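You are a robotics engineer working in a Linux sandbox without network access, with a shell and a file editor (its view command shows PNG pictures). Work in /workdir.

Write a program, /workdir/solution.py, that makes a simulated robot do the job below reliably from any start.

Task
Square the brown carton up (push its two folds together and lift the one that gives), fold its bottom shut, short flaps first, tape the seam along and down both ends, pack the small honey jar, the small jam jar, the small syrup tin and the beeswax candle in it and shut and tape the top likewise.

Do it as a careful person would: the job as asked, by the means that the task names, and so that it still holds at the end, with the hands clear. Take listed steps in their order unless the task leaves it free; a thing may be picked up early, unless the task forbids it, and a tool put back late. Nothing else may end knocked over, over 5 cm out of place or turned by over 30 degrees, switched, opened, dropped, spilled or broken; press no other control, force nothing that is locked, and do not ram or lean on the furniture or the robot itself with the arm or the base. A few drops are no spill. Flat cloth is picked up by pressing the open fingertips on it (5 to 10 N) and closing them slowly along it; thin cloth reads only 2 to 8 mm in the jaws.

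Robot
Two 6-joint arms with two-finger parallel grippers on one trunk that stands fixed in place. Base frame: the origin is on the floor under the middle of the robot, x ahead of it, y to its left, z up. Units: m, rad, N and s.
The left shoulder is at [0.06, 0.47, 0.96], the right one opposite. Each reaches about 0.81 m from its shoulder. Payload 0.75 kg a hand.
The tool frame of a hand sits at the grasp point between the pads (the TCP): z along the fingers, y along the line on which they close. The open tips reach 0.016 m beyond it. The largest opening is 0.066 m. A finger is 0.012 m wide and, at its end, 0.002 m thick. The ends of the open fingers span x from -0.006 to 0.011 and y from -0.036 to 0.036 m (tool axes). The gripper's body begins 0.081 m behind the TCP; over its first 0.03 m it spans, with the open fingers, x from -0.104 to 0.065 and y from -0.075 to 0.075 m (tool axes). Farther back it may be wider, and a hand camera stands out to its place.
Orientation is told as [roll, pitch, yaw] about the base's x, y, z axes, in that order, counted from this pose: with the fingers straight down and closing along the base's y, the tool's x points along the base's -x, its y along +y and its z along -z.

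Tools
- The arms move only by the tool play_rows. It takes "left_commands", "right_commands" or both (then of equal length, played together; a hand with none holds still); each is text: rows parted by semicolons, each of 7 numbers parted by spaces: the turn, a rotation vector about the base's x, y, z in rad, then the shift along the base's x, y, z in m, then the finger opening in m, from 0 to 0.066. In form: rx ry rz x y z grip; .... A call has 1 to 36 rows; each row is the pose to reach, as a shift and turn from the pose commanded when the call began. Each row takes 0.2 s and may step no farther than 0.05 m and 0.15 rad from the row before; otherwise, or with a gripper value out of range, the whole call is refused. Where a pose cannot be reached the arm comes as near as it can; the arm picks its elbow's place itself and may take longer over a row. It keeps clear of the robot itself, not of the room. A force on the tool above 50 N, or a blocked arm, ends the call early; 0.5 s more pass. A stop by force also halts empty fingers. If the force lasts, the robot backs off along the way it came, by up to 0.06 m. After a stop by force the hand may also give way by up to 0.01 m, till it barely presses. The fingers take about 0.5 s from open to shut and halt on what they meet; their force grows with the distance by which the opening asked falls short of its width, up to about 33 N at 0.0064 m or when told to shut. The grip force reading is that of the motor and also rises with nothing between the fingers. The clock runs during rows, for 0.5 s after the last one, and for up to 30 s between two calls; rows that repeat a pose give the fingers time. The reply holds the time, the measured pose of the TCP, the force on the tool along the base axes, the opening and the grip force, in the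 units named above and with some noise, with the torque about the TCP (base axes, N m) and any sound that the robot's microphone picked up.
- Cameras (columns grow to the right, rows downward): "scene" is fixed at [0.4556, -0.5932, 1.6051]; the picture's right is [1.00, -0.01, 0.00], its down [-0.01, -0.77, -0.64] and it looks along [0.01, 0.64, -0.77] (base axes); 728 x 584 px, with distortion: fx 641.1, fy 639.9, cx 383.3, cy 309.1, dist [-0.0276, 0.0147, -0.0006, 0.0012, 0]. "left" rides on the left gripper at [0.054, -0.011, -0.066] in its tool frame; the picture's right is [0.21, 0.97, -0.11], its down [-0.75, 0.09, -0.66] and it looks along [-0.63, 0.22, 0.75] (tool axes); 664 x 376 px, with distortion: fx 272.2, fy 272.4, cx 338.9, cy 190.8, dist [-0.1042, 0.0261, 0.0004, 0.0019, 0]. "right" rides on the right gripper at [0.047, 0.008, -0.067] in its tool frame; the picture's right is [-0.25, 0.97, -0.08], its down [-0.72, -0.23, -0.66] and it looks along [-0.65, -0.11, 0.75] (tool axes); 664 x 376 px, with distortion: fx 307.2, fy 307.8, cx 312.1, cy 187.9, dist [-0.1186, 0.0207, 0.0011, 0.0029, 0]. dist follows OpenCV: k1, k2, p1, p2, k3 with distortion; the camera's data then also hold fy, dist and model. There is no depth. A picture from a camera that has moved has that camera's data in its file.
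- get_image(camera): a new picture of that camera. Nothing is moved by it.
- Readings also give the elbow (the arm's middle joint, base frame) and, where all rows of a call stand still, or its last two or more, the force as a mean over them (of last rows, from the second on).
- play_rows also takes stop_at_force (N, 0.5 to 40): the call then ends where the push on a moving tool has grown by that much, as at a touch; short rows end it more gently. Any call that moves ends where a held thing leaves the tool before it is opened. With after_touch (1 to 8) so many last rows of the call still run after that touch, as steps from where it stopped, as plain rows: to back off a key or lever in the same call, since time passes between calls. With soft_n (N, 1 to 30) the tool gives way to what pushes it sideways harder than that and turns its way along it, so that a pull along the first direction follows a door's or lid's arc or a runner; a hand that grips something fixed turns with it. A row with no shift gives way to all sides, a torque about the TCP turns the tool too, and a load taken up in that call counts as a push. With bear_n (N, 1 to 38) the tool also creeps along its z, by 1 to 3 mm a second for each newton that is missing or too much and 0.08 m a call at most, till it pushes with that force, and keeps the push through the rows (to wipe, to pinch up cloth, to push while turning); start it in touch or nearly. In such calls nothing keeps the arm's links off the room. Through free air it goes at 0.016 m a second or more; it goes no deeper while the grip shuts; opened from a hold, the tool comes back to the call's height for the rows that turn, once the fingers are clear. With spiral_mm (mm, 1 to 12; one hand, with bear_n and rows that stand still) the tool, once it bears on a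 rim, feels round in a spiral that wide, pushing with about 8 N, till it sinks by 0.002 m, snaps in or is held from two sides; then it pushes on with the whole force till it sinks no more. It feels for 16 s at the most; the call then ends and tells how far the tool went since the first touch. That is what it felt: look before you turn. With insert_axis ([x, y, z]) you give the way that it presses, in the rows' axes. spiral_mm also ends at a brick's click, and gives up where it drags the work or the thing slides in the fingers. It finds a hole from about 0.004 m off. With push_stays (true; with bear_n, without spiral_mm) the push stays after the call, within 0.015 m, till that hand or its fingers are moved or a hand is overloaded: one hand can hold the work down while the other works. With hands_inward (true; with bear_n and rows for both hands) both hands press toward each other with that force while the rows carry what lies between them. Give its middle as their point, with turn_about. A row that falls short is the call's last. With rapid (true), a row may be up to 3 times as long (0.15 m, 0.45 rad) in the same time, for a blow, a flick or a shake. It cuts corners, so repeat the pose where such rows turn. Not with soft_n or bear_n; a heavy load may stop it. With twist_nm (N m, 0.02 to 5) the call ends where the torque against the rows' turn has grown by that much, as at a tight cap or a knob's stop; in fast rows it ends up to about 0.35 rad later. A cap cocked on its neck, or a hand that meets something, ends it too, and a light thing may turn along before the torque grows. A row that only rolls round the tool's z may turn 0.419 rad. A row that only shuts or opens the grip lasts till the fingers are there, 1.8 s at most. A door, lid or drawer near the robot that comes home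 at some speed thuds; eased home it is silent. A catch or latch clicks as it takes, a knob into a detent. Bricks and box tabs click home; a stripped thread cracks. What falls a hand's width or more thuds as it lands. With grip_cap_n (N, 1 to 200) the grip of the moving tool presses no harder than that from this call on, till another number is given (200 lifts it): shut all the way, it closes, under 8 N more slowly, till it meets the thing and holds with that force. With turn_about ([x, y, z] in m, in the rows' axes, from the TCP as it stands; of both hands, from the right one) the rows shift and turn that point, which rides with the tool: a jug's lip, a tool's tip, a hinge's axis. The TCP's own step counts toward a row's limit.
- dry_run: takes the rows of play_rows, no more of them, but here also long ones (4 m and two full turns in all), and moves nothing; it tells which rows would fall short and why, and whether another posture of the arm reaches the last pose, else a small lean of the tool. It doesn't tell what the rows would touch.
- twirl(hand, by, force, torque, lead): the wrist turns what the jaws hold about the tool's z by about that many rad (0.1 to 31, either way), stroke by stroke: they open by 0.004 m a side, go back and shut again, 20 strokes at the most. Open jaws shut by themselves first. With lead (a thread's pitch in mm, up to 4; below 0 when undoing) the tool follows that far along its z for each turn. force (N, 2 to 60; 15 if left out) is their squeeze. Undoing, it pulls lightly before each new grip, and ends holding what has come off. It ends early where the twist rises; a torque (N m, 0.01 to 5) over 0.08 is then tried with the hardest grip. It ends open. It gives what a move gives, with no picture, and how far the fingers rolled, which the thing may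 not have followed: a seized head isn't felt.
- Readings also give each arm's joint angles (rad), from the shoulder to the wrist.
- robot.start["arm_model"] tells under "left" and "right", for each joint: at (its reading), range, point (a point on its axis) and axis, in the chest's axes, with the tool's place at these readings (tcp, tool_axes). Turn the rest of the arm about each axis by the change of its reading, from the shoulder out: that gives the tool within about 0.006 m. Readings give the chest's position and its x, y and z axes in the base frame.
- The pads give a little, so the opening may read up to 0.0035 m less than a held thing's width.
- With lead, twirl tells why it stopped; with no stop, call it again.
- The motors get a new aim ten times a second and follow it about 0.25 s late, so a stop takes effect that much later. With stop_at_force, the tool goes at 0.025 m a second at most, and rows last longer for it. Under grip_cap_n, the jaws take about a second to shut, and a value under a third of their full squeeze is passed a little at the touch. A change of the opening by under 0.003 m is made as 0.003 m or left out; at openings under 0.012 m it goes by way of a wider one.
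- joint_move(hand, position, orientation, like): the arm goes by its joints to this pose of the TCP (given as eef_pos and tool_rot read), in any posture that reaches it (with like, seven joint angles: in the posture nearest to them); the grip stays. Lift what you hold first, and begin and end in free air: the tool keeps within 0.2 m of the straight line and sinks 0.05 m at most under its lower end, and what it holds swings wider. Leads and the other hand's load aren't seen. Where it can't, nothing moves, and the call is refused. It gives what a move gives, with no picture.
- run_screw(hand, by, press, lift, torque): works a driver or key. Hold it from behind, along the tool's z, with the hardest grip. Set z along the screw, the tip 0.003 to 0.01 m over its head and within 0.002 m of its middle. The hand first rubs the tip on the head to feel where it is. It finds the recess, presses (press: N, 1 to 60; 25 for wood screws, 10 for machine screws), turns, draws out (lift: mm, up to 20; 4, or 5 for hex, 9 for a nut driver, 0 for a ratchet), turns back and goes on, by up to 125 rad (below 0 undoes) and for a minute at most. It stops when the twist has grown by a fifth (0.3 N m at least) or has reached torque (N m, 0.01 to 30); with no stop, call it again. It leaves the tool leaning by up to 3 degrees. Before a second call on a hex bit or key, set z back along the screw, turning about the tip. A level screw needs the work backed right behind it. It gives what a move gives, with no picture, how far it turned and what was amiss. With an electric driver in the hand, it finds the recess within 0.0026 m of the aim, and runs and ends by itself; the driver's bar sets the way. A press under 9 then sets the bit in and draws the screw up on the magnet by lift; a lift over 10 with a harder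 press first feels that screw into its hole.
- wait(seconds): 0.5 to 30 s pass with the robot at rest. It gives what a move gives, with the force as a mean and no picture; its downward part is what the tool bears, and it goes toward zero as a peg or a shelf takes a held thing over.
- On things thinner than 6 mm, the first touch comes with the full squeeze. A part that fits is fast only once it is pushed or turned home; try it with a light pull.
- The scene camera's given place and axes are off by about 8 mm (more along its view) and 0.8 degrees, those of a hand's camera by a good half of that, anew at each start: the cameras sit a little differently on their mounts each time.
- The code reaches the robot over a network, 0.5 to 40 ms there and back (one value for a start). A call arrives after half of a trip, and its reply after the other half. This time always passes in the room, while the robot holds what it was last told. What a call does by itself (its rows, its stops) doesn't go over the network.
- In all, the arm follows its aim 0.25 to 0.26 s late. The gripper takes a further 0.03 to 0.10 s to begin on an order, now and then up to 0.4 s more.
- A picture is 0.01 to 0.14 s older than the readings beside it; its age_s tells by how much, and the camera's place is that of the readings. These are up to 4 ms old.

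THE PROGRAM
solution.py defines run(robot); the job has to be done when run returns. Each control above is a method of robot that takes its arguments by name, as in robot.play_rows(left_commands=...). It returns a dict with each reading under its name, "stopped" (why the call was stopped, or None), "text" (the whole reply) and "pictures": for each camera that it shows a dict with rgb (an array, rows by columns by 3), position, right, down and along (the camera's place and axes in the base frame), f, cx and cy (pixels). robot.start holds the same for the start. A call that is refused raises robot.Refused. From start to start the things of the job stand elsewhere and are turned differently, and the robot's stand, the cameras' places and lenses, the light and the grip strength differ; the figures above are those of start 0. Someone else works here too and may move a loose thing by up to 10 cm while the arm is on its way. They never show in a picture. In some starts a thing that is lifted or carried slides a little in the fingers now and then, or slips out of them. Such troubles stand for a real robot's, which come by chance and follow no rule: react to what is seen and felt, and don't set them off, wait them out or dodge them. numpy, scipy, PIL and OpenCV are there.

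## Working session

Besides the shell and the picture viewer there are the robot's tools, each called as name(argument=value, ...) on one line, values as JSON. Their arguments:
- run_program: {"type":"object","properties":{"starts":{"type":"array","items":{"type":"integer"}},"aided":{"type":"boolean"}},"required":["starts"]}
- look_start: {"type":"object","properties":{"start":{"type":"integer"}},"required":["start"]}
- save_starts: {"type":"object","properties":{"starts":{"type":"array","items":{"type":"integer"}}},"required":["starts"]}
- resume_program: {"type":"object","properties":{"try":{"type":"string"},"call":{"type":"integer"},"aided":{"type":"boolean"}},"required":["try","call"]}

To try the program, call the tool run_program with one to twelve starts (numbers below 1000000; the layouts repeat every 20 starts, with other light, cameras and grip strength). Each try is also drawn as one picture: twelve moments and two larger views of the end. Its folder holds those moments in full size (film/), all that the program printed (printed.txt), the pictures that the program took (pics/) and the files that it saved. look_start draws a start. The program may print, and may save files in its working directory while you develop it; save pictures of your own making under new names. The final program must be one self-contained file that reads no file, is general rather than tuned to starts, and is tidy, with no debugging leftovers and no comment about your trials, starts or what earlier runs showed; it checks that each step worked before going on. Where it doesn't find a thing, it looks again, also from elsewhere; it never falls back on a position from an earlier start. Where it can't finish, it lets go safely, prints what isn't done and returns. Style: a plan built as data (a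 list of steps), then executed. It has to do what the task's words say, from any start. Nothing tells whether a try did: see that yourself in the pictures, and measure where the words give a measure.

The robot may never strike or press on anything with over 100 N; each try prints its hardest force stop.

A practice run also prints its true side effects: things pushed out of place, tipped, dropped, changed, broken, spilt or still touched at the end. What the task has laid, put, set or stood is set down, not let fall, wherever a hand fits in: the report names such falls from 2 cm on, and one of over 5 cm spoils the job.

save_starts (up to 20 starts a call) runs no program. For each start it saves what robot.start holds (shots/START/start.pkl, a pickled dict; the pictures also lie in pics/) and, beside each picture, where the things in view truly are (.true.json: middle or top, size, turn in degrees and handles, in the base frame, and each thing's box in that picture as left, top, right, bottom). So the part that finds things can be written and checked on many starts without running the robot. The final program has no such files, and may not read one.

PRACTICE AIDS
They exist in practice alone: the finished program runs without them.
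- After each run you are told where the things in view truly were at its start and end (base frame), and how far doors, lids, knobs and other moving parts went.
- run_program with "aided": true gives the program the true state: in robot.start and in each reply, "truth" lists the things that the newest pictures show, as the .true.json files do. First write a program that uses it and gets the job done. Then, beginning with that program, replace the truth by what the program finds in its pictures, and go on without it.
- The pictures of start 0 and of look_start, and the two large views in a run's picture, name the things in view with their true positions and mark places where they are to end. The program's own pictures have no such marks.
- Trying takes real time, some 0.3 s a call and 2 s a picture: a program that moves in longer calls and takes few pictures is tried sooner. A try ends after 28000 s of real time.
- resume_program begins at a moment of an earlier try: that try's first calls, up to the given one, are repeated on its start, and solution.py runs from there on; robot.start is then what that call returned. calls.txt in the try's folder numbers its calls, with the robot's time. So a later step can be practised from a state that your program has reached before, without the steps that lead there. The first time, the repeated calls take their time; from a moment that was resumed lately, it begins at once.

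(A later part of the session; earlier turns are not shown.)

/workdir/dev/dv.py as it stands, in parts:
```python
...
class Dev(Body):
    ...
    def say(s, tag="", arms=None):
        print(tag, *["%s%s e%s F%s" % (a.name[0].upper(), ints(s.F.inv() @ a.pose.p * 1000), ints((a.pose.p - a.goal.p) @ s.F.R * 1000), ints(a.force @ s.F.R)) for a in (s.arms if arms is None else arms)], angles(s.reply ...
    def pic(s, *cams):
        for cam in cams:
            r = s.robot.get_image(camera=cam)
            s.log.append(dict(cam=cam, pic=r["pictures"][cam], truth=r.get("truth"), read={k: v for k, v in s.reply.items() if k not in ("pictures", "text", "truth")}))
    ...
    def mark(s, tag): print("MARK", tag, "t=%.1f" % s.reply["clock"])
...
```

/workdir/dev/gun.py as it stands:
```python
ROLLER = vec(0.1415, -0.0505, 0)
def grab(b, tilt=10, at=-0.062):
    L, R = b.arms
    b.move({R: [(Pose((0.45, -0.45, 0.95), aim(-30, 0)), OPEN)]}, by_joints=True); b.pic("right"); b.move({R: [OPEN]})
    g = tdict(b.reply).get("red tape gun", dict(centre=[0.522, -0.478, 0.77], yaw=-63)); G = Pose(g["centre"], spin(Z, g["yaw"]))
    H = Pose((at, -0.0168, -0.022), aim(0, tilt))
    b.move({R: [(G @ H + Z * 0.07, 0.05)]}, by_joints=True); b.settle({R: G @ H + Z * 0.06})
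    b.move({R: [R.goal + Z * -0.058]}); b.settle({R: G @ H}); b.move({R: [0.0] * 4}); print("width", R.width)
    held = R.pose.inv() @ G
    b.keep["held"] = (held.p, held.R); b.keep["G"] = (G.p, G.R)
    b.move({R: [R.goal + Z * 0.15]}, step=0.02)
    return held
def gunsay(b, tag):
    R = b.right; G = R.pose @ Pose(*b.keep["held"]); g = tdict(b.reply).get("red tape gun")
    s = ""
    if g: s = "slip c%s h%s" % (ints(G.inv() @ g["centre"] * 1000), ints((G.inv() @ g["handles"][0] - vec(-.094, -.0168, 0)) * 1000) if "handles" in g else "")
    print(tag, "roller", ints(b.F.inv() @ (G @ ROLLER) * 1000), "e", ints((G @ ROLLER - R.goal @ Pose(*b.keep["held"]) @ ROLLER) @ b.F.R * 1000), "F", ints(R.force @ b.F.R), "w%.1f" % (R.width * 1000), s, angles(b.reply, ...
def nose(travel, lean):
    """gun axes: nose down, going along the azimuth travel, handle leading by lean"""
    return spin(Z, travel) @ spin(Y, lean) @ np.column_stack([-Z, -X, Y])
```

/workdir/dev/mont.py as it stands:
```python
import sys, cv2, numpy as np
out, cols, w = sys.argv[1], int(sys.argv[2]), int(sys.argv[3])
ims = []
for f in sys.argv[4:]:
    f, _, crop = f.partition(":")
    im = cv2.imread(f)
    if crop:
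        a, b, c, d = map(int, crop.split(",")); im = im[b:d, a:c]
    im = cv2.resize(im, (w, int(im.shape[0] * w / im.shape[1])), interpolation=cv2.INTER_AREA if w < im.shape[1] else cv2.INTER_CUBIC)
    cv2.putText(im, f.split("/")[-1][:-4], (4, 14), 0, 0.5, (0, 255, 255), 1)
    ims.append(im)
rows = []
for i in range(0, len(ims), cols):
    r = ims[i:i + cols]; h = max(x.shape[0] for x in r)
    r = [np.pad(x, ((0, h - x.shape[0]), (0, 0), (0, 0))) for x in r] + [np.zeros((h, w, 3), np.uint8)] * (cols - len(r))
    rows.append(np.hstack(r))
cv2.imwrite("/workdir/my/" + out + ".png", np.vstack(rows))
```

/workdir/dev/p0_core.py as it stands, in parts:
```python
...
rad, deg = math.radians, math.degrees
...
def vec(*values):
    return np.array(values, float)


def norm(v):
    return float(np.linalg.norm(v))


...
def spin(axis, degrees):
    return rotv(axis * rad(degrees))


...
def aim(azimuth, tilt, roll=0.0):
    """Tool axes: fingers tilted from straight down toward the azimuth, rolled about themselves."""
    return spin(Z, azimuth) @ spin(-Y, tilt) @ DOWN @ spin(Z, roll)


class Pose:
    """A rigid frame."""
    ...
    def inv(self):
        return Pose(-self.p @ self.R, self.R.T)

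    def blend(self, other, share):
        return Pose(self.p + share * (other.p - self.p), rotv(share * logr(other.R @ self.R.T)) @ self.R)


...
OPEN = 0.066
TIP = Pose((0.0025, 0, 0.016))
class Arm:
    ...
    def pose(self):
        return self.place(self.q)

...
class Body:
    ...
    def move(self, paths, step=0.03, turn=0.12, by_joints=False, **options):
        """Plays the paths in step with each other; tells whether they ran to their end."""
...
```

resume_program(try="033_start7", call=39, aided=true)

```text
start 7: the program ran to its end; ended at 116 s after 17 calls; force stops 0; side effects: gift carton back bottom is still touched; gift carton front bottom is still touched; picture: runs/034_start7/film.png
truly, at the start (base frame, m): brown carton middle [0.435, 0.008, 0.743], turned -102.0 degrees; small honey jar middle [0.351, 0.247, 0.775], turned -174.0 degrees; brown carton inside top [0.392, 0.017, 0.829], turned -102.0 degrees; small jam jar middle [0.483, 0.26, 0.772], turned 170.0 degrees; small syrup tin middle [0.303, -0.389, 0.776], turned 125.0 degrees; beeswax candle middle [0.565, -0.293, 0.77], turned 32.0 degrees; brown carton left bottom flap middle [0.354, 0.061, 0.75], turned to 0.0 degrees (shut 90.0, open 0.0); brown carton front bottom flap middle [0.343, 0.027, 0.743], turned to 0.0 degrees (shut 90.0, open 0.0); brown carton left wall middle [0.442, 0.042, 0.75], turned to 2.0 degrees (shut 90.0, open 0.0); brown carton back bottom flap middle [0.308, -0.139, 0.752], turned to 0.0 degrees (shut 90.0, open 0.0); brown carton right bottom flap middle [0.305, -0.174, 0.746], turned to -0.0 degrees (shut 90.0, open 0.0); brown carton back wall middle [0.4, -0.158, 0.752], turned to 178.0 degrees (shut 90.0, open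 0.0); brown carton left top flap middle [0.53, 0.024, 0.75], turned to 0.0 degrees (shut 90.0, open 0.0); brown carton right wall middle [0.393, -0.193, 0.746], turned to 2.0 degrees (shut 90.0, open 0.0); brown carton front top flap middle [0.527, -0.011, 0.743], turned to 0.0 degrees (shut 90.0, open 0.0); brown carton back top flap middle [0.492, -0.178, 0.752], turned to 0.0 degrees (shut 90.0, open 0.0)
truly, at the end (base frame, m): brown carton middle [0.382, -0.087, 0.877], turned -36.0 degrees; small honey jar middle [0.379, 0.451, 0.775], turned -140.0 degrees; brown carton inside top [0.434, -0.017, 0.922], turned -36.0 degrees; small jam jar middle [0.5, 0.451, 0.772], turned -167.0 degrees; small syrup tin middle [0.303, -0.389, 0.776], turned 125.0 degrees; beeswax candle middle [0.663, -0.357, 0.77], turned 23.0 degrees; brown carton front bottom flap middle [0.408, -0.053, 0.935], turned to 80.5 degrees (shut 90.0, open 0.0); brown carton back bottom flap middle [0.476, 0.037, 0.967], turned to 25.3 degrees (shut 90.0, open 0.0); brown carton right bottom flap middle [0.498, -0.064, 0.925], turned to 89.1 degrees (shut 90.0, open 0.0); brown carton left bottom flap middle [0.371, 0.029, 0.925], turned to 89.3 degrees (shut 90.0, open 0.0); brown carton back wall middle [0.487, 0.052, 0.877], turned to 90.5 degrees (shut 90.0, open 0.0); brown carton right wall middle [0.533, -0.09, 0.877], turned to 89.5 degrees (shut 90.0, open 0.0); brown carton front top flap middle [0.383, -0.086, 0.784], turned to 1.4 degrees (shut 90.0, open 0.0); brown carton back top flap middle [0.487, 0.052, 0.784], turned to -0.4 degrees (shut 90.0, open 0.0); brown carton right top flap middle [0.532, -0.09, 0.787], turned to 0.0 degrees (shut 90.0, open 0.0); brown carton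 left top flap middle [0.337, 0.055, 0.787], turned to -0.0 degrees (shut 90.0, open 0.0)
truly, parts that move: brown carton left bottom flap turns from 90 (shut) to 0 (open) degrees: 0 at the start, 0 to 144.9 on the way, 89.3 at the end; brown carton front bottom flap turns from 90 (shut) to 0 (open) degrees: 0 at the start, 0 to 80.5 on the way, 80.5 at the end; brown carton left wall turns from 90 (shut) to 0 (open) degrees: 2 at the start, 2 to 88.5 on the way, 87.7 at the end; brown carton back bottom flap turns from 90 (shut) to 0 (open) degrees: 0 at the start, 0 to 29 on the way, 25.3 at the end; brown carton right bottom flap turns from 90 (shut) to 0 (open) degrees: -0 at the start, -0 to 144.9 on the way, 89.1 at the end; brown carton back wall turns from 90 (shut) to 0 (open) degrees: 178 at the start, 90.5 to 178 on the way, 90.5 at the end; brown carton left top flap turns from 90 (shut) to 0 (open) degrees: 0 at the start, 0 to 0 on the way, -0 at the end; brown carton right wall turns from 90 (shut) to 0 (open) degrees: 2 at the start, 2 to 89.5 on the way, 89.5 at the end
resumed 033_start7 0.0004
turn L(-67,5,21) e(0,0,-1) F(7,-6,0) R(14,-109,22) e(-1,2,1) F(-11,-7,-1) lb=123 lw=88 rb=120 C(-107,-101,0) y-60 t90
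150 L(-76,18,5) e(1,-3,5) F(10,-12,2) R(20,-119,4) e(-6,8,4) F(0,7,8) lb=145 lw=88 rb=145 C(-107,-102,0) y-60 t90
up lb=85 lw=88 rb=87 C(-106,-101,0) y-60 t90
MARK short t=102.2
[ 0.4125 -0.03    0.877 ] 120.35811545876663
ready L(76,1,105) e(1,1,-1) F(-1,-2,5) R(-109,0,105) e(0,0,-1) F(1,0,4) lb=85 lw=88 rb=87 C(-87,3,0) y-60 t90
s10 L(54,1,105) e(9,1,-5) F(7,-16,1) R(-80,2,109) e(-2,2,-1) F(-13,-5,-2) kb=5 fb=7 lb=85 rb=84 rw=88 C(-82,4,0) y-60 t90
s30 L(45,3,104) e(20,3,0) F(10,-15,3) R(-61,5,104) e(-3,5,0) F(-15,-5,-2) kb=14 fb=26 lb=86 rb=84 rw=89 C(-83,2,0) y-60 t90
s45 L(35,1,102) e(23,1,7) F(11,-13,6) R(-49,5,93) e(-4,5,-2) F(-16,-5,-1) kb=20 fb=44 lb=88 rb=86 rw=89 C(-87,2,0) y-60 t90
s60 L(34,-1,99) e(33,-1,16) F(17,-2,13) R(-39,5,89) e(-5,5,5) F(-26,-7,2) kb=29 kt=3 fb=50 lb=88 rb=87 rw=89 C(-81,2,0) y-60 t90
turn L(37,-11,99) e(35,-11,16) F(21,12,4) R(-37,-7,88) e(-2,-7,5) F(-22,-2,2) kb=28 fb=50 lb=88 rb=87 rw=89 C(-80,-7,0) y-37 t90
shut L(46,-18,75) e(54,-18,29) F(25,5,19) R(-27,-13,61) e(-2,-13,16) F(-21,-6,15) kb=25 fb=80 lb=89 rb=89 rw=90 C(-85,-13,0) y-36 t90
MARK long t=116.0
```

```bash
cd /workdir/dev; python3 mont.py a 2 640 ../runs/034_start7/pics/*.png
```

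```text
(no output)
```

View /workdir/my/a.png

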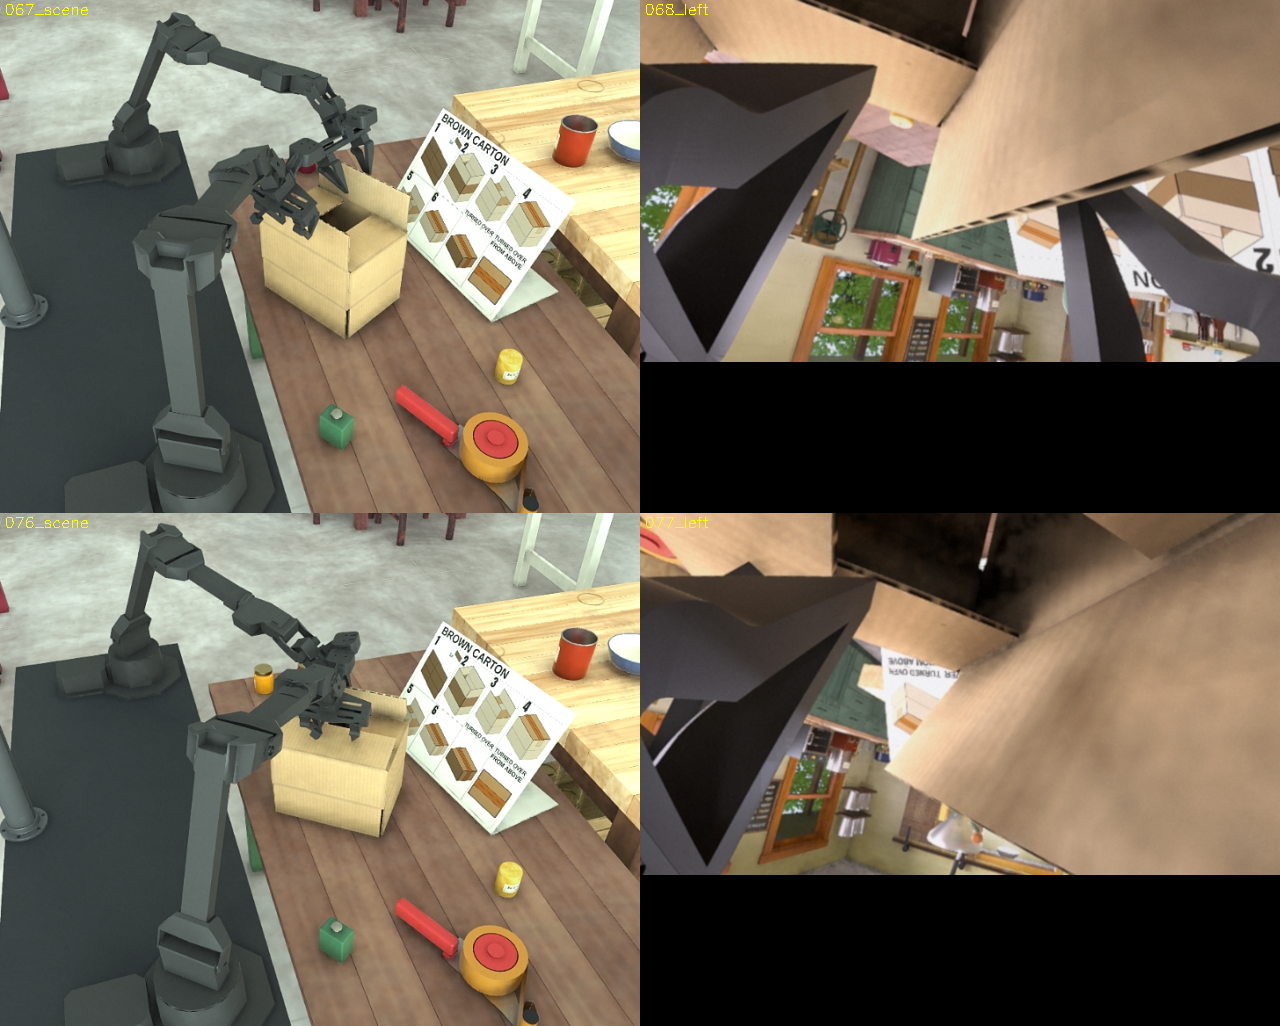

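```bash
cd /workdir/dev
cat > e16.py <<'EOF'
def run(robot):
    b = Dev(robot); L, R = b.arms
    C = Pose((0.4125, -0.03, 0.877), spin(Z, 30)); b.F = C
    def side(C, arm, a, rho=0.07, off=0.005):
        s = arm.side; A = aim(-75, 30, 0) if s > 0 else aim(45, 35, 0)
        return Pose(C @ (s * (0.087 - rho * math.sin(rad(a)) + off * math.cos(rad(a))), 0, 0.0505 + rho * math.cos(rad(a)) + off * math.sin(rad(a))), A)
    b.move({a: [(side(C, a, -20) + Z * 0.05, 0.0), side(C, a, -20)] for a in b.arms}); b.say("ready", [])
    for A in ((-5, 10, 20, 30), (45, 60)):
        ok = b.move({arm: [side(C, arm, a) for a in A] for arm in b.arms}, step=0.006); b.say("s%d" % A[-1])
    D = Pose((0.42, -0.01, C.p[2]), spin(Z, 55))
    b.move({arm: [side(C.blend(D, i / 6), arm, 60) for i in range(1, 7)] for arm in b.arms}, step=0.01); b.F = C = D; b.say("turn")
    b.move({arm: [side(C, arm, a) for a in (75, 90, 100)] for arm in b.arms}, step=0.006); b.say("shut")
    b.move({arm: [side(C, arm, a) for a in (75, 50, 30)] + [side(C, arm, 30) + Z * 0.04] for arm in b.arms}); b.say("rel", [])
    b.pic("scene"); b.mark("long")
    held = grab(b); R.load = (3.5, TIP @ (held @ vec(0.01, 0, 0))); b.move({R: [R.goal + Z * 0.03]}); gunsay(b, "up")
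    b.move({R: [R.goal + Z * -0.03]}); gunsay(b, "dn"); print(np.degrees(R.q - R.q_sent).round(2)); b.mark("gun")
EOF
sed -i 's/b.settle({R: G @ H + Z \* 0.06})/b.move({R: [G @ H + Z * 0.058]})/; s/; b.settle({R: G @ H})//' gun.py
./mk p0_core.py dv.py gun.py e16.py; ./cn 034 102.2
```

```text
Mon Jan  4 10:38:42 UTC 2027
45 102.2 s play_rows
resumed 034_start7 0.0000

[(376, 'b.move({a: [(side(C, a, -20) + Z * 0.05, 0.0), side(C, a, -20)] for a in b.arms}); b.say("ready", [])')] Trouble('the left arm does not reach [0.513 0.028 1.042] (joints [-0.69  0.91  0.21 -0.26  1.57  0.62])')
```

```bash
cd /workdir/dev; sed -i 's/aim(-75, 30, 0) if/aim(-65, 36, 0) if/; s/side(C, a, -20) + Z \* 0.05/side(C, a, -20) + Z * 0.035/' e16.py; ./mk p0_core.py dv.py gun.py e16.py; ./cn 034 102.2
```

```text
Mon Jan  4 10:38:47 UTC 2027
45 102.2 s play_rows
mock ok, 28 s, min wrist 0.50
```

resume_program(try="034_start7", call=45, aided=true)

```text
start 7: the program ran to its end; ended at 131 s after 17 calls; force stops 0; side effects: gift tape gun is still touched; picture: runs/035_start7/film.png
truly, at the start (base frame, m): brown carton middle [0.435, 0.008, 0.743], turned -102.0 degrees; small honey jar middle [0.351, 0.247, 0.775], turned -174.0 degrees; brown carton inside top [0.392, 0.017, 0.829], turned -102.0 degrees; small jam jar middle [0.483, 0.26, 0.772], turned 170.0 degrees; small syrup tin middle [0.303, -0.389, 0.776], turned 125.0 degrees; beeswax candle middle [0.565, -0.293, 0.77], turned 32.0 degrees; brown carton left bottom flap middle [0.354, 0.061, 0.75], turned to 0.0 degrees (shut 90.0, open 0.0); brown carton front bottom flap middle [0.343, 0.027, 0.743], turned to 0.0 degrees (shut 90.0, open 0.0); brown carton left wall middle [0.442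, 0.042, 0.75], turned to 2.0 degrees (shut 90.0, open 0.0); brown carton back bottom flap middle [0.308, -0.139, 0.752], turned to 0.0 degrees (shut 90.0, open 0.0); brown carton right bottom flap middle [0.305, -0.174, 0.746], turned to -0.0 degrees (shut 90.0, open 0.0); brown carton back wall middle [0.4, -0.158, 0.752], turned to 178.0 degrees (shut 90.0, open 0.0); brown carton left top flap middle [0.53, 0.024, 0.75], turned to 0.0 degrees (shut 90.0, open 0.0); brown carton right wall middle [0.393, -0.193, 0.746], turned to 2.0 degrees (shut 90.0, open 0.0); brown carton front top flap middle [0.527, -0.011, 0.743], turned to 0.0 degrees (shut 90.0, open 0.0); brown carton back top flap middle [0.492, -0.178, 0.752], turned to 0.0 degrees (shut 90.0, open 0.0)
truly, at the end (base frame, m): brown carton middle [0.386, -0.092, 0.877], turned -29.0 degrees; small honey jar middle [0.379, 0.451, 0.775], turned -140.0 degrees; brown carton inside top [0.428, -0.016, 0.922], turned -29.0 degrees; small jam jar middle [0.5, 0.451, 0.772], turned -167.0 degrees; small syrup tin middle [0.303, -0.389, 0.776], turned 125.0 degrees; beeswax candle middle [0.663, -0.357, 0.77], turned 23.0 degrees; brown carton back bottom flap middle [0.456, 0.032, 0.958], turned to 45.2 degrees (shut 90.0, open 0.0); red tape gun middle [0.526, -0.476, 0.92], turned -64.0 degrees; brown carton front bottom flap middle [0.401, -0.066, 0.959], turned to 45.1 degrees (shut 90.0, open 0.0); brown carton left bottom flap middle [0.359, 0.021, 0.926], turned to 87.3 degrees (shut 90.0, open 0.0); brown carton right bottom flap middle [0.498, -0.054, 0.926], turned to 87.3 degrees (shut 90.0, open 0.0); brown carton back wall middle [0.471, 0.059, 0.877], turned to 90.5 degrees (shut 90.0,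 open 0.0); brown carton left wall middle [0.322, 0.042, 0.877], turned to 89.5 degrees (shut 90.0, open 0.0); brown carton right wall middle [0.535, -0.075, 0.877], turned to 89.5 degrees (shut 90.0, open 0.0); brown carton back top flap middle [0.471, 0.059, 0.784], turned to 0.1 degrees (shut 90.0, open 0.0); brown carton right top flap middle [0.535, -0.075, 0.787], turned to 0.0 degrees (shut 90.0, open 0.0)
truly, parts that move: brown carton left bottom flap turns from 90 (shut) to 0 (open) degrees: 0 at the start, 0 to 144.9 on the way, 87.3 at the end; brown carton front bottom flap turns from 90 (shut) to 0 (open) degrees: 0 at the start, 0 to 90.3 on the way, 45.1 at the end; brown carton left wall turns from 90 (shut) to 0 (open) degrees: 2 at the start, 2 to 92.1 on the way, 89.5 at the end; brown carton back bottom flap turns from 90 (shut) to 0 (open) degrees: 0 at the start, 0 to 90.3 on the way, 45.2 at the end; brown carton right bottom flap turns from 90 (shut) to 0 (open) degrees: -0 at the start, -0 to 144.9 on the way, 87.3 at the end; brown carton back wall turns from 90 (shut) to 0 (open) degrees: 178 at the start, 87.9 to 178 on the way, 90.5 at the end; brown carton left top flap turns from 90 (shut) to 0 (open) degrees: 0 at the start, 0 to 0 on the way, -0 at the end; brown carton right wall turns from 90 (shut) to 0 (open) degrees: 2 at the start, 2 to 92.1 on the way, 89.5 at the end
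resumed 034_start7 0.0004
ready lb=85 lw=88 rb=87 C(-87,3,0) y-60 t90
s30 L(73,3,111) e(17,3,-2) F(11,-13,2) R(-58,2,115) e(-2,2,1) F(-14,-4,1) kb=20 fb=22 lb=85 lw=89 rb=85 C(-77,-20,0) y-51 t90
s60 L(46,0,98) e(17,0,8) F(10,-15,5) R(-31,5,91) e(-2,5,1) F(-14,-3,0) kb=46 fb=54 lb=87 lw=90 rb=88 C(-82,-21,0) y-51 t90
turn L(40,-4,95) e(11,-4,5) F(2,-14,5) R(-30,2,90) e(-1,2,0) F(-13,2,-1) kb=50 fb=54 lb=89 lw=92 rb=89 C(-85,-18,0) y-33 t90
shut L(28,-6,57) e(10,-6,13) F(6,-1,14) R(-15,1,53) e(2,1,10) F(-2,2,13) kb=90 fb=90 lb=90 lw=92 rb=90 C(-82,-21,0) y-32 t90
rel kb=45 fb=45 lb=87 lw=90 rb=87 C(-87,-19,0) y-29 t90
MARK long t=118.4
width 0.0218
up roller (-432,-455,74) e (1,-1,-3) F (0,-1,-10) w21.8 slip c(-1,1,-5) h(0,1,-2) kb=45 fb=45 lb=87 lw=90 rb=87 C(-87,-19,0) y-29 t90
dn roller (-433,-455,48) e (0,-1,1) F (0,-1,0) w21.8 slip c(0,1,-4) h(0,2,-2) kb=45 fb=45 lb=87 lw=90 rb=87 C(-87,-19,0) y-29 t90
[ 0.07  0.13 -0.07 -0.38 -0.08  0.16]
MARK gun t=131.1
```

```bash
cd /workdir/dev
cat > e17.py <<'EOF'
def run(robot):
    b = Dev(robot); L, R = b.arms
    C = Pose((0.4285, -0.0165, 0.9295), spin(Z, 61)); b.F = C; held = Pose(*b.keep["held"])
    G = lambda y, z, lean, x=0.0: C @ Pose((x, y, z), nose(90, lean)) @ Pose(-ROLLER) @ held.inv()
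    H = lambda y, z: C @ Pose((0, y, z), aim(-90, 40, 0))
    b.move({L: [(H(0, 0.09), OPEN)]}, by_joints=True); b.move({L: [H(0, 0.05), (H(0, 0.035), 0.05), (H(0, 0.015), 0.04), H(0, -0.012)]}, step=0.008); b.say("hold", [L])
    b.move({R: [R.goal + Z * 0.1]}); b.move({R: [G(-0.19, 0.03, -25)]}, by_joints=True); b.move({R: [G(-0.16, -0.055, -25)]}); gunsay(b, "near"); b.pic("scene"); b.mark("near")
    b.move({R: [G(-0.128, -0.055, -25)]}, step=0.006); gunsay(b, "touch")
    b.move({R: [G(-0.128, 0.0, -25)]}, step=0.006); gunsay(b, "edge"); b.pic("scene")
    b.move({R: [G(-0.122, 0.004, -10), G(-0.11, 0.004, 0), G(-0.07, 0.004, 0)]}, step=0.006); gunsay(b, "top"); b.pic("scene", "left"); b.mark("top")
EOF
./mk p0_core.py dv.py gun.py e17.py; ./cn 035 131.1
```

```text
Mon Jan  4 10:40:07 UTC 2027
62 131.1 s play_rows
resumed 035_start7 0.0000
hold L(-4,-1,-41) e(-4,-1,-29) F(0,0,-5) kb=45 fb=45 lb=87 lw=90 rb=87 C(-87,1,-52) y-29 t90

[(376, 'b.move({R: [R.goal + Z * 0.1]}); b.move({R: [G(-0.19, 0.03, -25)]}, by_joints=True); b.move({R: [G(-0.16, -0.0')] Trouble('the right arm does not reach [ 0.707 -0.141  1.131] (joints [0.24 0.96 0.31 1.11 0.99 2.49])')
```

```bash
cd /workdir/dev; sed -i 's/-25)/-18)/g; s/G(-0.19, 0.03/G(-0.17, 0.02/' e17.py; ./mk p0_core.py dv.py gun.py e17.py; ./cn 035 131.1
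```

```text
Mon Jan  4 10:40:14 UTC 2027
62 131.1 s play_rows
mock ok, 20 s, min wrist 0.46
```

resume_program(try="035_start7", call=62, aided=true)

```text
start 7: the program ran to its end; ended at 154 s after 12 calls; force stops 0; side effects: gift carton back bottom is still touched; gift carton front bottom is still touched; gift tape gun is still touched; picture: runs/036_start7/film.png
truly, at the start (base frame, m): brown carton middle [0.435, 0.008, 0.743], turned -102.0 degrees; small honey jar middle [0.351, 0.247, 0.775], turned -174.0 degrees; brown carton inside top [0.392, 0.017, 0.829], turned -102.0 degrees; small jam jar middle [0.483, 0.26, 0.772], turned 170.0 degrees; small syrup tin middle [0.303, -0.389, 0.776], turned 125.0 degrees; beeswax candle middle [0.565, -0.293, 0.77], turned 32.0 degrees; brown carton left bottom flap middle [0.354, 0.061, 0.75], turned to 0.0 degrees (shut 90.0, open 0.0); brown carton front bottom flap middle [0.343, 0.027, 0.743], turned to 0.0 degrees (shut 90.0, open 0.0); brown carton left wall middle [0.442, 0.042, 0.75], turned to 2.0 degrees (shut 90.0, open 0.0); brown carton back bottom flap middle [0.308, -0.139, 0.752], turned to 0.0 degrees (shut 90.0, open 0.0); brown carton right bottom flap middle [0.305, -0.174, 0.746], turned to -0.0 degrees (shut 90.0, open 0.0); brown carton back wall middle [0.4, -0.158, 0.752], turned to 178.0 degrees (shut 90.0, open 0.0); brown carton left top flap middle [0.53, 0.024, 0.75], turned to 0.0 degrees (shut 90.0, open 0.0); brown carton right wall middle [0.393, -0.193, 0.746], turned to 2.0 degrees (shut 90.0, open 0.0); brown carton front top flap middle [0.527, -0.011, 0.743], turned to 0.0 degrees (shut 90.0, open 0.0); brown carton back top flap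 middle [0.492, -0.178, 0.752], turned to 0.0 degrees (shut 90.0, open 0.0)
truly, at the end (base frame, m): brown carton middle [0.389, -0.094, 0.877], turned -29.0 degrees; small honey jar middle [0.379, 0.451, 0.775], turned -140.0 degrees; brown carton inside top [0.43, -0.018, 0.922], turned -29.0 degrees; small jam jar middle [0.5, 0.451, 0.772], turned -167.0 degrees; small syrup tin middle [0.303, -0.389, 0.776], turned 125.0 degrees; beeswax candle middle [0.663, -0.357, 0.77], turned 23.0 degrees; brown carton front bottom flap middle [0.409, -0.056, 0.928], turned to 89.7 degrees (shut 90.0, open 0.0); brown carton back bottom flap middle [0.452, 0.02, 0.928], turned to 89.7 degrees (shut 90.0, open 0.0); brown carton left bottom flap middle [0.362, 0.02, 0.924], turned to 89.7 degrees (shut 90.0, open 0.0); brown carton right bottom flap middle [0.5, -0.056, 0.924], turned to 89.7 degrees (shut 90.0, open 0.0); red tape gun middle [0.541, -0.063, 1.089], turned 74.0 degrees; brown carton right wall middle [0.538, -0.076, 0.877], turned to 89.6 degrees (shut 90.0, open 0.0); brown carton front top flap middle [0.389, -0.093, 0.784], turned to 0.3 degrees (shut 90.0, open 0.0); brown carton left top flap middle [0.324, 0.041, 0.787], turned to -0.0 degrees (shut 90.0, open 0.0); brown carton right top flap middle [0.537, -0.076, 0.787], turned to 0.3 degrees (shut 90.0, open 0.0); carton leaflet middle [0.757, 0.004, 0.874], turned -78.0 degrees
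truly, parts that move: brown carton left bottom flap turns from 90 (shut) to 0 (open) degrees: 0 at the start, 0 to 90 on the way, 89.7 at the end; brown carton front bottom flap turns from 90 (shut) to 0 (open) degrees: 0 at the start, 0 to 90.3 on the way, 89.7 at the end; brown carton left wall turns from 90 (shut) to 0 (open) degrees: 2 at the start, 2 to 92.1 on the way, 89.6 at the end; brown carton back bottom flap turns from 90 (shut) to 0 (open) degrees: 0 at the start, 0 to 90.3 on the way, 89.7 at the end; brown carton right bottom flap turns from 90 (shut) to 0 (open) degrees: -0 at the start, -0 to 90 on the way, 89.7 at the end; brown carton back wall turns from 90 (shut) to 0 (open) degrees: 178 at the start, 87.9 to 178 on the way, 90.4 at the end; brown carton left top flap turns from 90 (shut) to 0 (open) degrees: 0 at the start, 0 to 0 on the way, -0 at the end; brown carton right wall turns from 90 (shut) to 0 (open) degrees: 2 at the start, 2 to 92.1 on the way, 89.6 at the end
resumed 035_start7 0.0002
hold L(-3,-3,4) e(-3,-3,16) F(-3,-2,12) kb=90 fb=90 lb=90 lw=90 rb=90 C(-87,-2,-52) y-29 t90
near roller (0,-160,-64) e (0,0,-9) F (4,-4,-1) w21.8 slip c(-5,-4,-12) h(-6,-2,-9) kb=90 fb=90 lb=90 lw=90 rb=90 C(-86,-3,-52) y-29 t90
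MARK near t=142.7
TEXT stopped in row 6 (right hand): the arm was blocked; the commanded pose is now the measured one
touch roller (-11,-141,-116) e (0,0,0) F (-5,6,-4) w21.8 slip c(-7,-3,-11) h(-5,-2,-8) kb=90 fb=90 lb=90 lw=90 rb=90 C(-87,-3,-52) y-29 t90
edge roller (9,-130,15) e (9,-2,15) F (1,-1,-9) w21.8 slip c(-1,-5,-12) h(-1,-3,-8) kb=90 fb=90 lb=90 lw=90 rb=90 C(-87,-3,-52) y-29 t90
top roller (9,-73,20) e (9,-3,16) F (13,-7,-3) w21.8 slip c(2,-2,-8) h(3,-1,-4) kb=90 fb=90 lb=90 lw=90 rb=90 C(-87,-3,-52) y-29 t90
MARK top t=154.1
```

```bash
cd /workdir/dev; ls ../runs/036_start7/pics/*.png; python3 mont.py a 2 640 ../runs/036_start7/pics/*.png; python3 - <<'EOF'
import pickle,numpy as np
np.set_printoptions(precision=2,suppress=True)
f=open('../runs/036_start7/state.pkl','rb')
while 1:
    try: s=pickle.load(f)
    except EOFError: break
    print(s['clock'], np.array(s['reply']['right_joint angles']), s['arms'][1][0], s['reply']['right_moment'])
EOF
```

```text
../runs/036_start7/pics/096_scene.png
../runs/036_start7/pics/099_scene.png
../runs/036_start7/pics/101_scene.png
../runs/036_start7/pics/102_left.png
132.9 [ 0.19  0.25  0.    1.74 -0.19  1.06  1.42] [ 0.18  0.24  1.74 -0.18  1.06  1.41] [0.33, 0.43, -0.04]
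136.2 [ 0.19  0.25  0.    1.74 -0.19  1.06  1.42] [ 0.18  0.24  1.74 -0.18  1.06  1.41] [0.32, 0.44, -0.01]
137.5 [ 0.18  0.17  0.    1.52 -0.17  1.36  1.35] [ 0.18  0.16  1.52 -0.16  1.37  1.36] [0.27, 0.03, 0.08]
141.4 [0.3  0.7  0.   0.81 1.33 0.81 2.16] [0.3  0.7  0.81 1.32 0.81 2.17] [-0.18, -0.07, 0.2]
142.7 [0.31 0.71 0.   1.07 1.55 0.77 1.83] [0.31 0.69 1.08 1.55 0.76 1.83] [-0.07, -0.04, 0.24]
144.5 [0.34 0.71 0.   1.22 1.62 0.72 1.7 ] [0.34 0.71 1.21 1.62 0.72 1.7 ] [0.01, -0.04, -0.15]
149.4 [0.36 0.57 0.   1.06 1.46 0.72 1.99] [0.36 0.56 1.12 1.47 0.72 1.95] [0.02, 0.01, -0.19]
154.1 [0.58 0.28 0.   1.45 1.56 0.45 1.57] [0.58 0.27 1.49 1.58 0.45 1.54] [-0.05, 0.03, 0.24]
```

View /workdir/my/a.png

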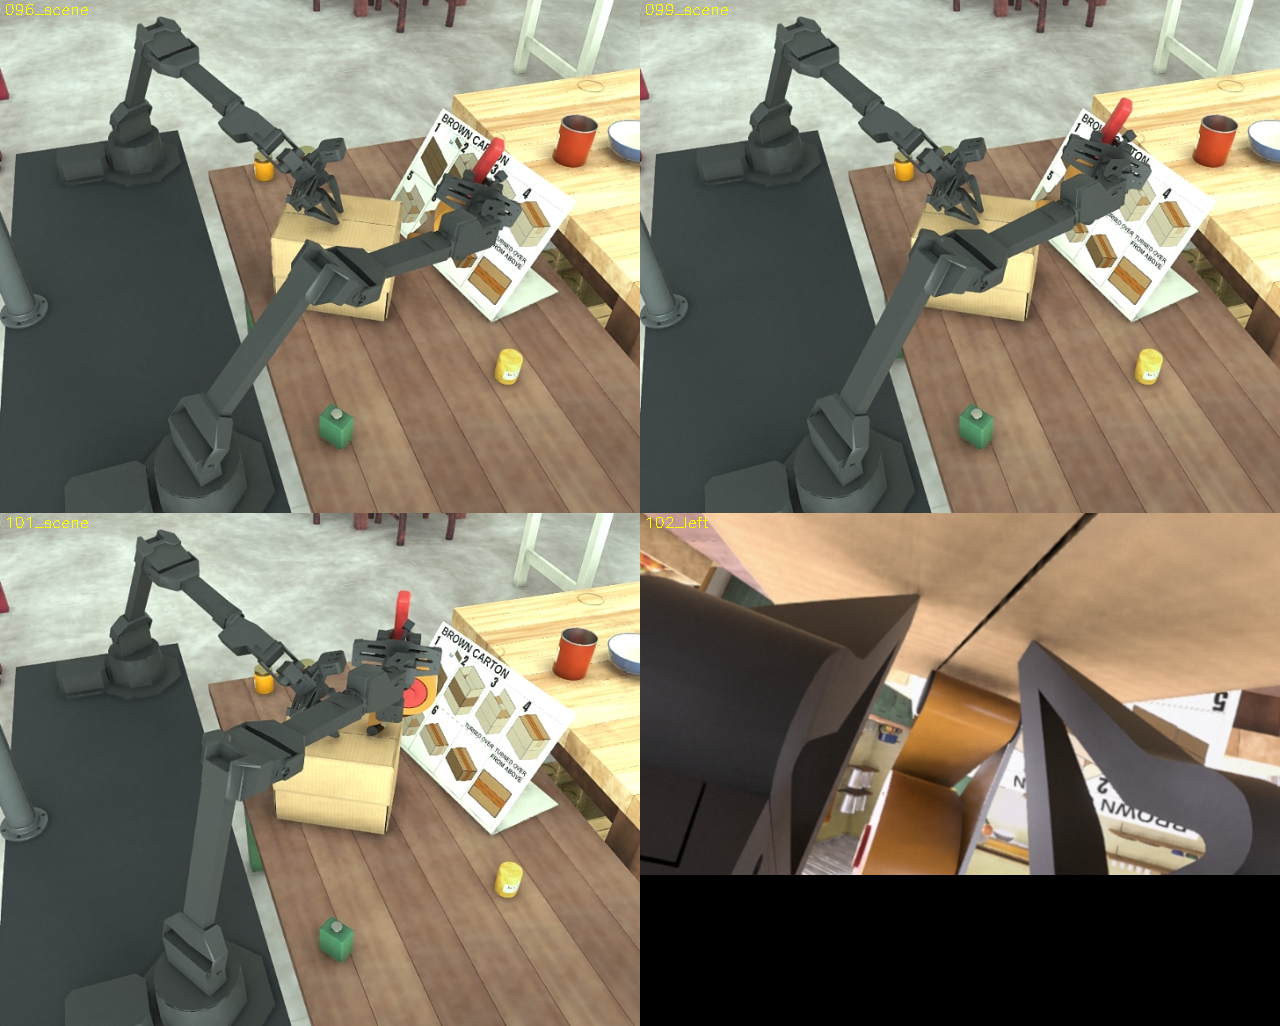

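```bash
cd /workdir/dev; cat > e18.py <<'EOF'
def run(robot):
    b = Dev(robot); L, R = b.arms
    C = b.F; held = Pose(*b.keep["held"])
    G = lambda y, z, lean, x=-0.017: C @ Pose((x, y, z), nose(90, lean)) @ Pose(-ROLLER) @ held.inv()
    H = lambda y, z: C @ Pose((0, y, z), aim(-90, 40, 0))
    def dq(): print("  dq", (R.q - R.q_sent).round(3), "Fz", R.force[2], "r %.3f" % norm((R.pose.p - R.shoulder)[:2]))
    for lean in (-16, -13, -10):
        b.move({R: [G(-0.16, -0.055, lean)]}); dq()
    b.move({R: [G(-0.128, -0.055, -10)]}, step=0.006); gunsay(b, "touch"); dq()
    b.move({R: [G(-0.128, 0.0, -10)]}, step=0.006); gunsay(b, "edge")
    b.move({R: [G(-0.122, 0.002, -10), G(-0.11, 0.002, 0), G(-0.05, 0.002, 0)]}, step=0.006); gunsay(b, "top"); b.pic("left"); b.mark("top")
    b.move({L: [H(0, 0.05), H(0.10, 0.06)]}); b.say("rel", []); b.pic("left")
    b.move({R: [G(-0.05, 0.06, 0)]}); gunsay(b, "lift");  b.pic("scene", "left")
    b.move({R: [G(-0.05, 0.08, 0, -0.2)]}); gunsay(b, "away"); b.move({L: [C @ Pose((0, -0.02, 0.12), aim(-90, 85, 180 - 30))]}, by_joints=True); b.pic("scene", "left")
EOF
./mk p0_core.py dv.py gun.py e18.py; ./cn 036 142.7
```

```text
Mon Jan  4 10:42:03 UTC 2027
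67 142.7 s play_rows
mock ok, 21 s, min wrist 0.42
```

resume_program(try="036_start7", call=67, aided=true)

```text
start 7: the program ran to its end; ended at 166 s after 16 calls; force stops 1, the hardest at 50 N; side effects: gift tape gun is still touched; gift carton front bottom is still touched; picture: runs/037_start7/film.png
truly, at the start (base frame, m): brown carton middle [0.435, 0.008, 0.743], turned -102.0 degrees; small honey jar middle [0.351, 0.247, 0.775], turned -174.0 degrees; brown carton inside top [0.392, 0.017, 0.829], turned -102.0 degrees; small jam jar middle [0.483, 0.26, 0.772], turned 170.0 degrees; small syrup tin middle [0.303, -0.389, 0.776], turned 125.0 degrees; beeswax candle middle [0.565, -0.293, 0.77], turned 32.0 degrees; brown carton left bottom flap middle [0.354, 0.061, 0.75], turned to 0.0 degrees (shut 90.0, open 0.0); brown carton front bottom flap middle [0.343, 0.027, 0.743], turned to 0.0 degrees (shut 90.0, open 0.0); brown carton left wall middle [0.442, 0.042, 0.75], turned to 2.0 degrees (shut 90.0, open 0.0); brown carton back bottom flap middle [0.308, -0.139, 0.752], turned to 0.0 degrees (shut 90.0, open 0.0); brown carton right bottom flap middle [0.305, -0.174, 0.746], turned to -0.0 degrees (shut 90.0, open 0.0); brown carton back wall middle [0.4, -0.158, 0.752], turned to 178.0 degrees (shut 90.0, open 0.0); brown carton left top flap middle [0.53, 0.024, 0.75], turned to 0.0 degrees (shut 90.0, open 0.0); brown carton right wall middle [0.393, -0.193, 0.746], turned to 2.0 degrees (shut 90.0, open 0.0); brown carton front top flap middle [0.527, -0.011, 0.743], turned to 0.0 degrees (shut 90.0, open 0.0); brown carton back top flap middle [0.492, -0.178, 0.752], turned to 0.0 degrees (shut 90.0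, open 0.0)
truly, at the end (base frame, m): brown carton middle [0.361, -0.114, 0.877], turned -37.0 degrees; small honey jar middle [0.379, 0.451, 0.775], turned -140.0 degrees; small jam jar middle [0.5, 0.451, 0.772], turned -167.0 degrees; small syrup tin middle [0.303, -0.389, 0.776], turned 125.0 degrees; beeswax candle middle [0.663, -0.357, 0.77], turned 23.0 degrees; red tape gun middle [0.434, -0.213, 1.171], turned 65.0 degrees; brown carton back bottom flap middle [0.447, -0.004, 0.954], turned to 52.8 degrees (shut 90.0, open 0.0); brown carton front bottom flap middle [0.382, -0.085, 0.952], turned to 56.4 degrees (shut 90.0, open 0.0); brown carton right bottom flap middle [0.477, -0.093, 0.925], turned to 88.2 degrees (shut 90.0, open 0.0); brown carton left bottom flap middle [0.351, 0.002, 0.925], turned to 88.3 degrees (shut 90.0, open 0.0); brown carton back wall middle [0.468, 0.023, 0.877], turned to 91.0 degrees (shut 90.0, open 0.0); brown carton right wall middle [0.511, -0.119, 0.877], turned to 89.0 degrees (shut 90.0, open 0.0); brown carton right top flap middle [0.511, -0.119, 0.787], turned to 0.0 degrees (shut 90.0, open 0.0); brown carton front top flap middle [0.361, -0.114, 0.784], turned to 0.3 degrees (shut 90.0, open 0.0); brown carton left top flap middle [0.317, 0.028, 0.787], turned to -0.0 degrees (shut 90.0, open 0.0); carton leaflet middle [0.757, 0.004, 0.874], turned -78.0 degrees
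truly, parts that move: brown carton left bottom flap turns from 90 (shut) to 0 (open) degrees: 0 at the start, 0 to 90 on the way, 88.3 at the end; brown carton front bottom flap turns from 90 (shut) to 0 (open) degrees: 0 at the start, 0 to 90.3 on the way, 56.4 at the end; brown carton left wall turns from 90 (shut) to 0 (open) degrees: 2 at the start, 2 to 89 on the way, 89 at the end; brown carton back bottom flap turns from 90 (shut) to 0 (open) degrees: 0 at the start, 0 to 90.3 on the way, 52.8 at the end; brown carton right bottom flap turns from 90 (shut) to 0 (open) degrees: -0 at the start, -0 to 90 on the way, 88.2 at the end; brown carton back wall turns from 90 (shut) to 0 (open) degrees: 178 at the start, 90.3 to 178 on the way, 91 at the end; brown carton left top flap turns from 90 (shut) to 0 (open) degrees: 0 at the start, 0 to 0 on the way, -0 at the end; brown carton right wall turns from 90 (shut) to 0 (open) degrees: 2 at the start, 2 to 89.7 on the way, 89 at the end
resumed 036_start7 0.0032
  dq [-0.001  0.092 -0.012  0.002  0.004 -0.   ] Fz -15.7 r 0.688
TEXT stopped in row 1 (right hand): the arm was blocked; the commanded pose is now the measured one
  dq [0. 0. 0. 0. 0. 0.] Fz -3.7 r 0.685
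TEXT stopped in row 4 (right hand): the force on the tool passed its limit at 50 N (the readings are from after the stop); the commanded pose is now the me
  dq [0. 0. 0. 0. 0. 0.] Fz -3.3 r 0.685
touch roller (-12,-144,-42) e (5,-16,13) F (10,-13,-6) w21.8 slip c(-3,-3,-27) h(2,-2,0) kb=89 fb=89 lb=90 rb=90 rw=90 C(-87,-3,-52) y-29 t90
  dq [-0.012  0.002 -0.044 -0.019 -0.002  0.012] Fz -6.0 r 0.660
edge roller (-8,-132,16) e (9,-4,16) F (2,0,-8) w21.8 slip c(-3,-4,-28) h(2,-2,0) kb=89 fb=89 lb=90 rb=90 rw=90 C(-87,-3,-52) y-29 t90
top roller (-8,-54,19) e (9,-4,17) F (12,-6,-3) w21.8 slip c(1,-2,-25) h(5,0,3) kb=89 fb=89 lb=90 rb=90 rw=90 C(-87,-3,-52) y-29 t90
MARK top t=156.3
rel kb=53 fb=53 lb=88 rb=88 rw=89 C(-121,13,-52) y-36 t90
lift roller (-8,-54,79) e (9,-4,19) F (1,0,-9) w21.8 slip c(1,-3,-26) h(5,-2,2) kb=53 fb=53 lb=88 lw=89 rb=88 C(-121,13,-52) y-36 t90
away roller (-190,-53,102) e (10,-3,22) F (8,-6,-1) w21.8 slip c(2,-4,-27) h(7,-2,2) kb=53 fb=53 lb=88 lw=89 rb=88 C(-121,13,-52) y-36 t90
```

```bash
cd /workdir/dev; python3 mont.py a 3 500 ../runs/037_start7/film/0[0-2]*.png ../runs/037_start7/pics/*.png; cat > js <<'EOF'
#!/usr/bin/env python3
import pickle,numpy as np,sys,glob
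np.set_printoptions(precision=2,suppress=True)
f=open(glob.glob('/workdir/runs/%s_*/state.pkl'%sys.argv[1])[0],'rb'); h=sys.argv[2]; t0,t1=map(float,sys.argv[3:5])
while 1:
    try: s=pickle.load(f)
    except EOFError: break
    r=s['reply']
    if t0<=s['clock']<=t1: print(s['clock'], np.delete(r[h+'_joint angles'],2), s['arms'][h=='right'][0], r[h+'_eef_pos'], s['arms'][h=='right'][1].round(3).tolist(), r[h+'_contact_force'], r['stopped'])
EOF
chmod +x js; ./js 037 right 0 152
```

```text
143.4 [0.3  0.7  1.19 1.59 0.77 1.73] [0.3  0.61 1.2  1.59 0.77 1.73] [0.6502, -0.1418, 1.0126] [0.637, -0.147, 1.107] [36.5, 12.1, -15.7] None
144.1 [0.3  0.7  1.2  1.58 0.77 1.74] [0.3  0.7  1.2  1.58 0.77 1.73] [0.6475, -0.1425, 1.005] [0.648, -0.142, 1.005] [-11.6, -3.9, -3.7] stopped in row 1 (right hand): the arm was blocked; the commanded pose is now the measured one
145.5 [0.33 0.7  1.24 1.62 0.73 1.62] [0.33 0.7  1.24 1.62 0.74 1.62] [0.6412, -0.1327, 0.9964] [0.641, -0.133, 0.996] [-7.7, -1.3, -3.3] stopped in row 4 (right hand): the force on the tool passed its limit at 50 N (the readings are from after the stop); the commanded pose is now the measured one
149.2 [0.37 0.47 1.37 1.66 0.67 1.53] [0.38 0.47 1.41 1.68 0.68 1.52] [0.6043, -0.1256, 1.0885] [0.59, -0.122, 1.109] [16.2, 2.8, -6.0] None
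151.8 [0.38 0.44 1.25 1.5  0.67 1.79] [0.38 0.42 1.3  1.51 0.67 1.76] [0.6009, -0.1187, 1.1472] [0.587, -0.122, 1.175] [1.1, 1.7, -7.7] None
```

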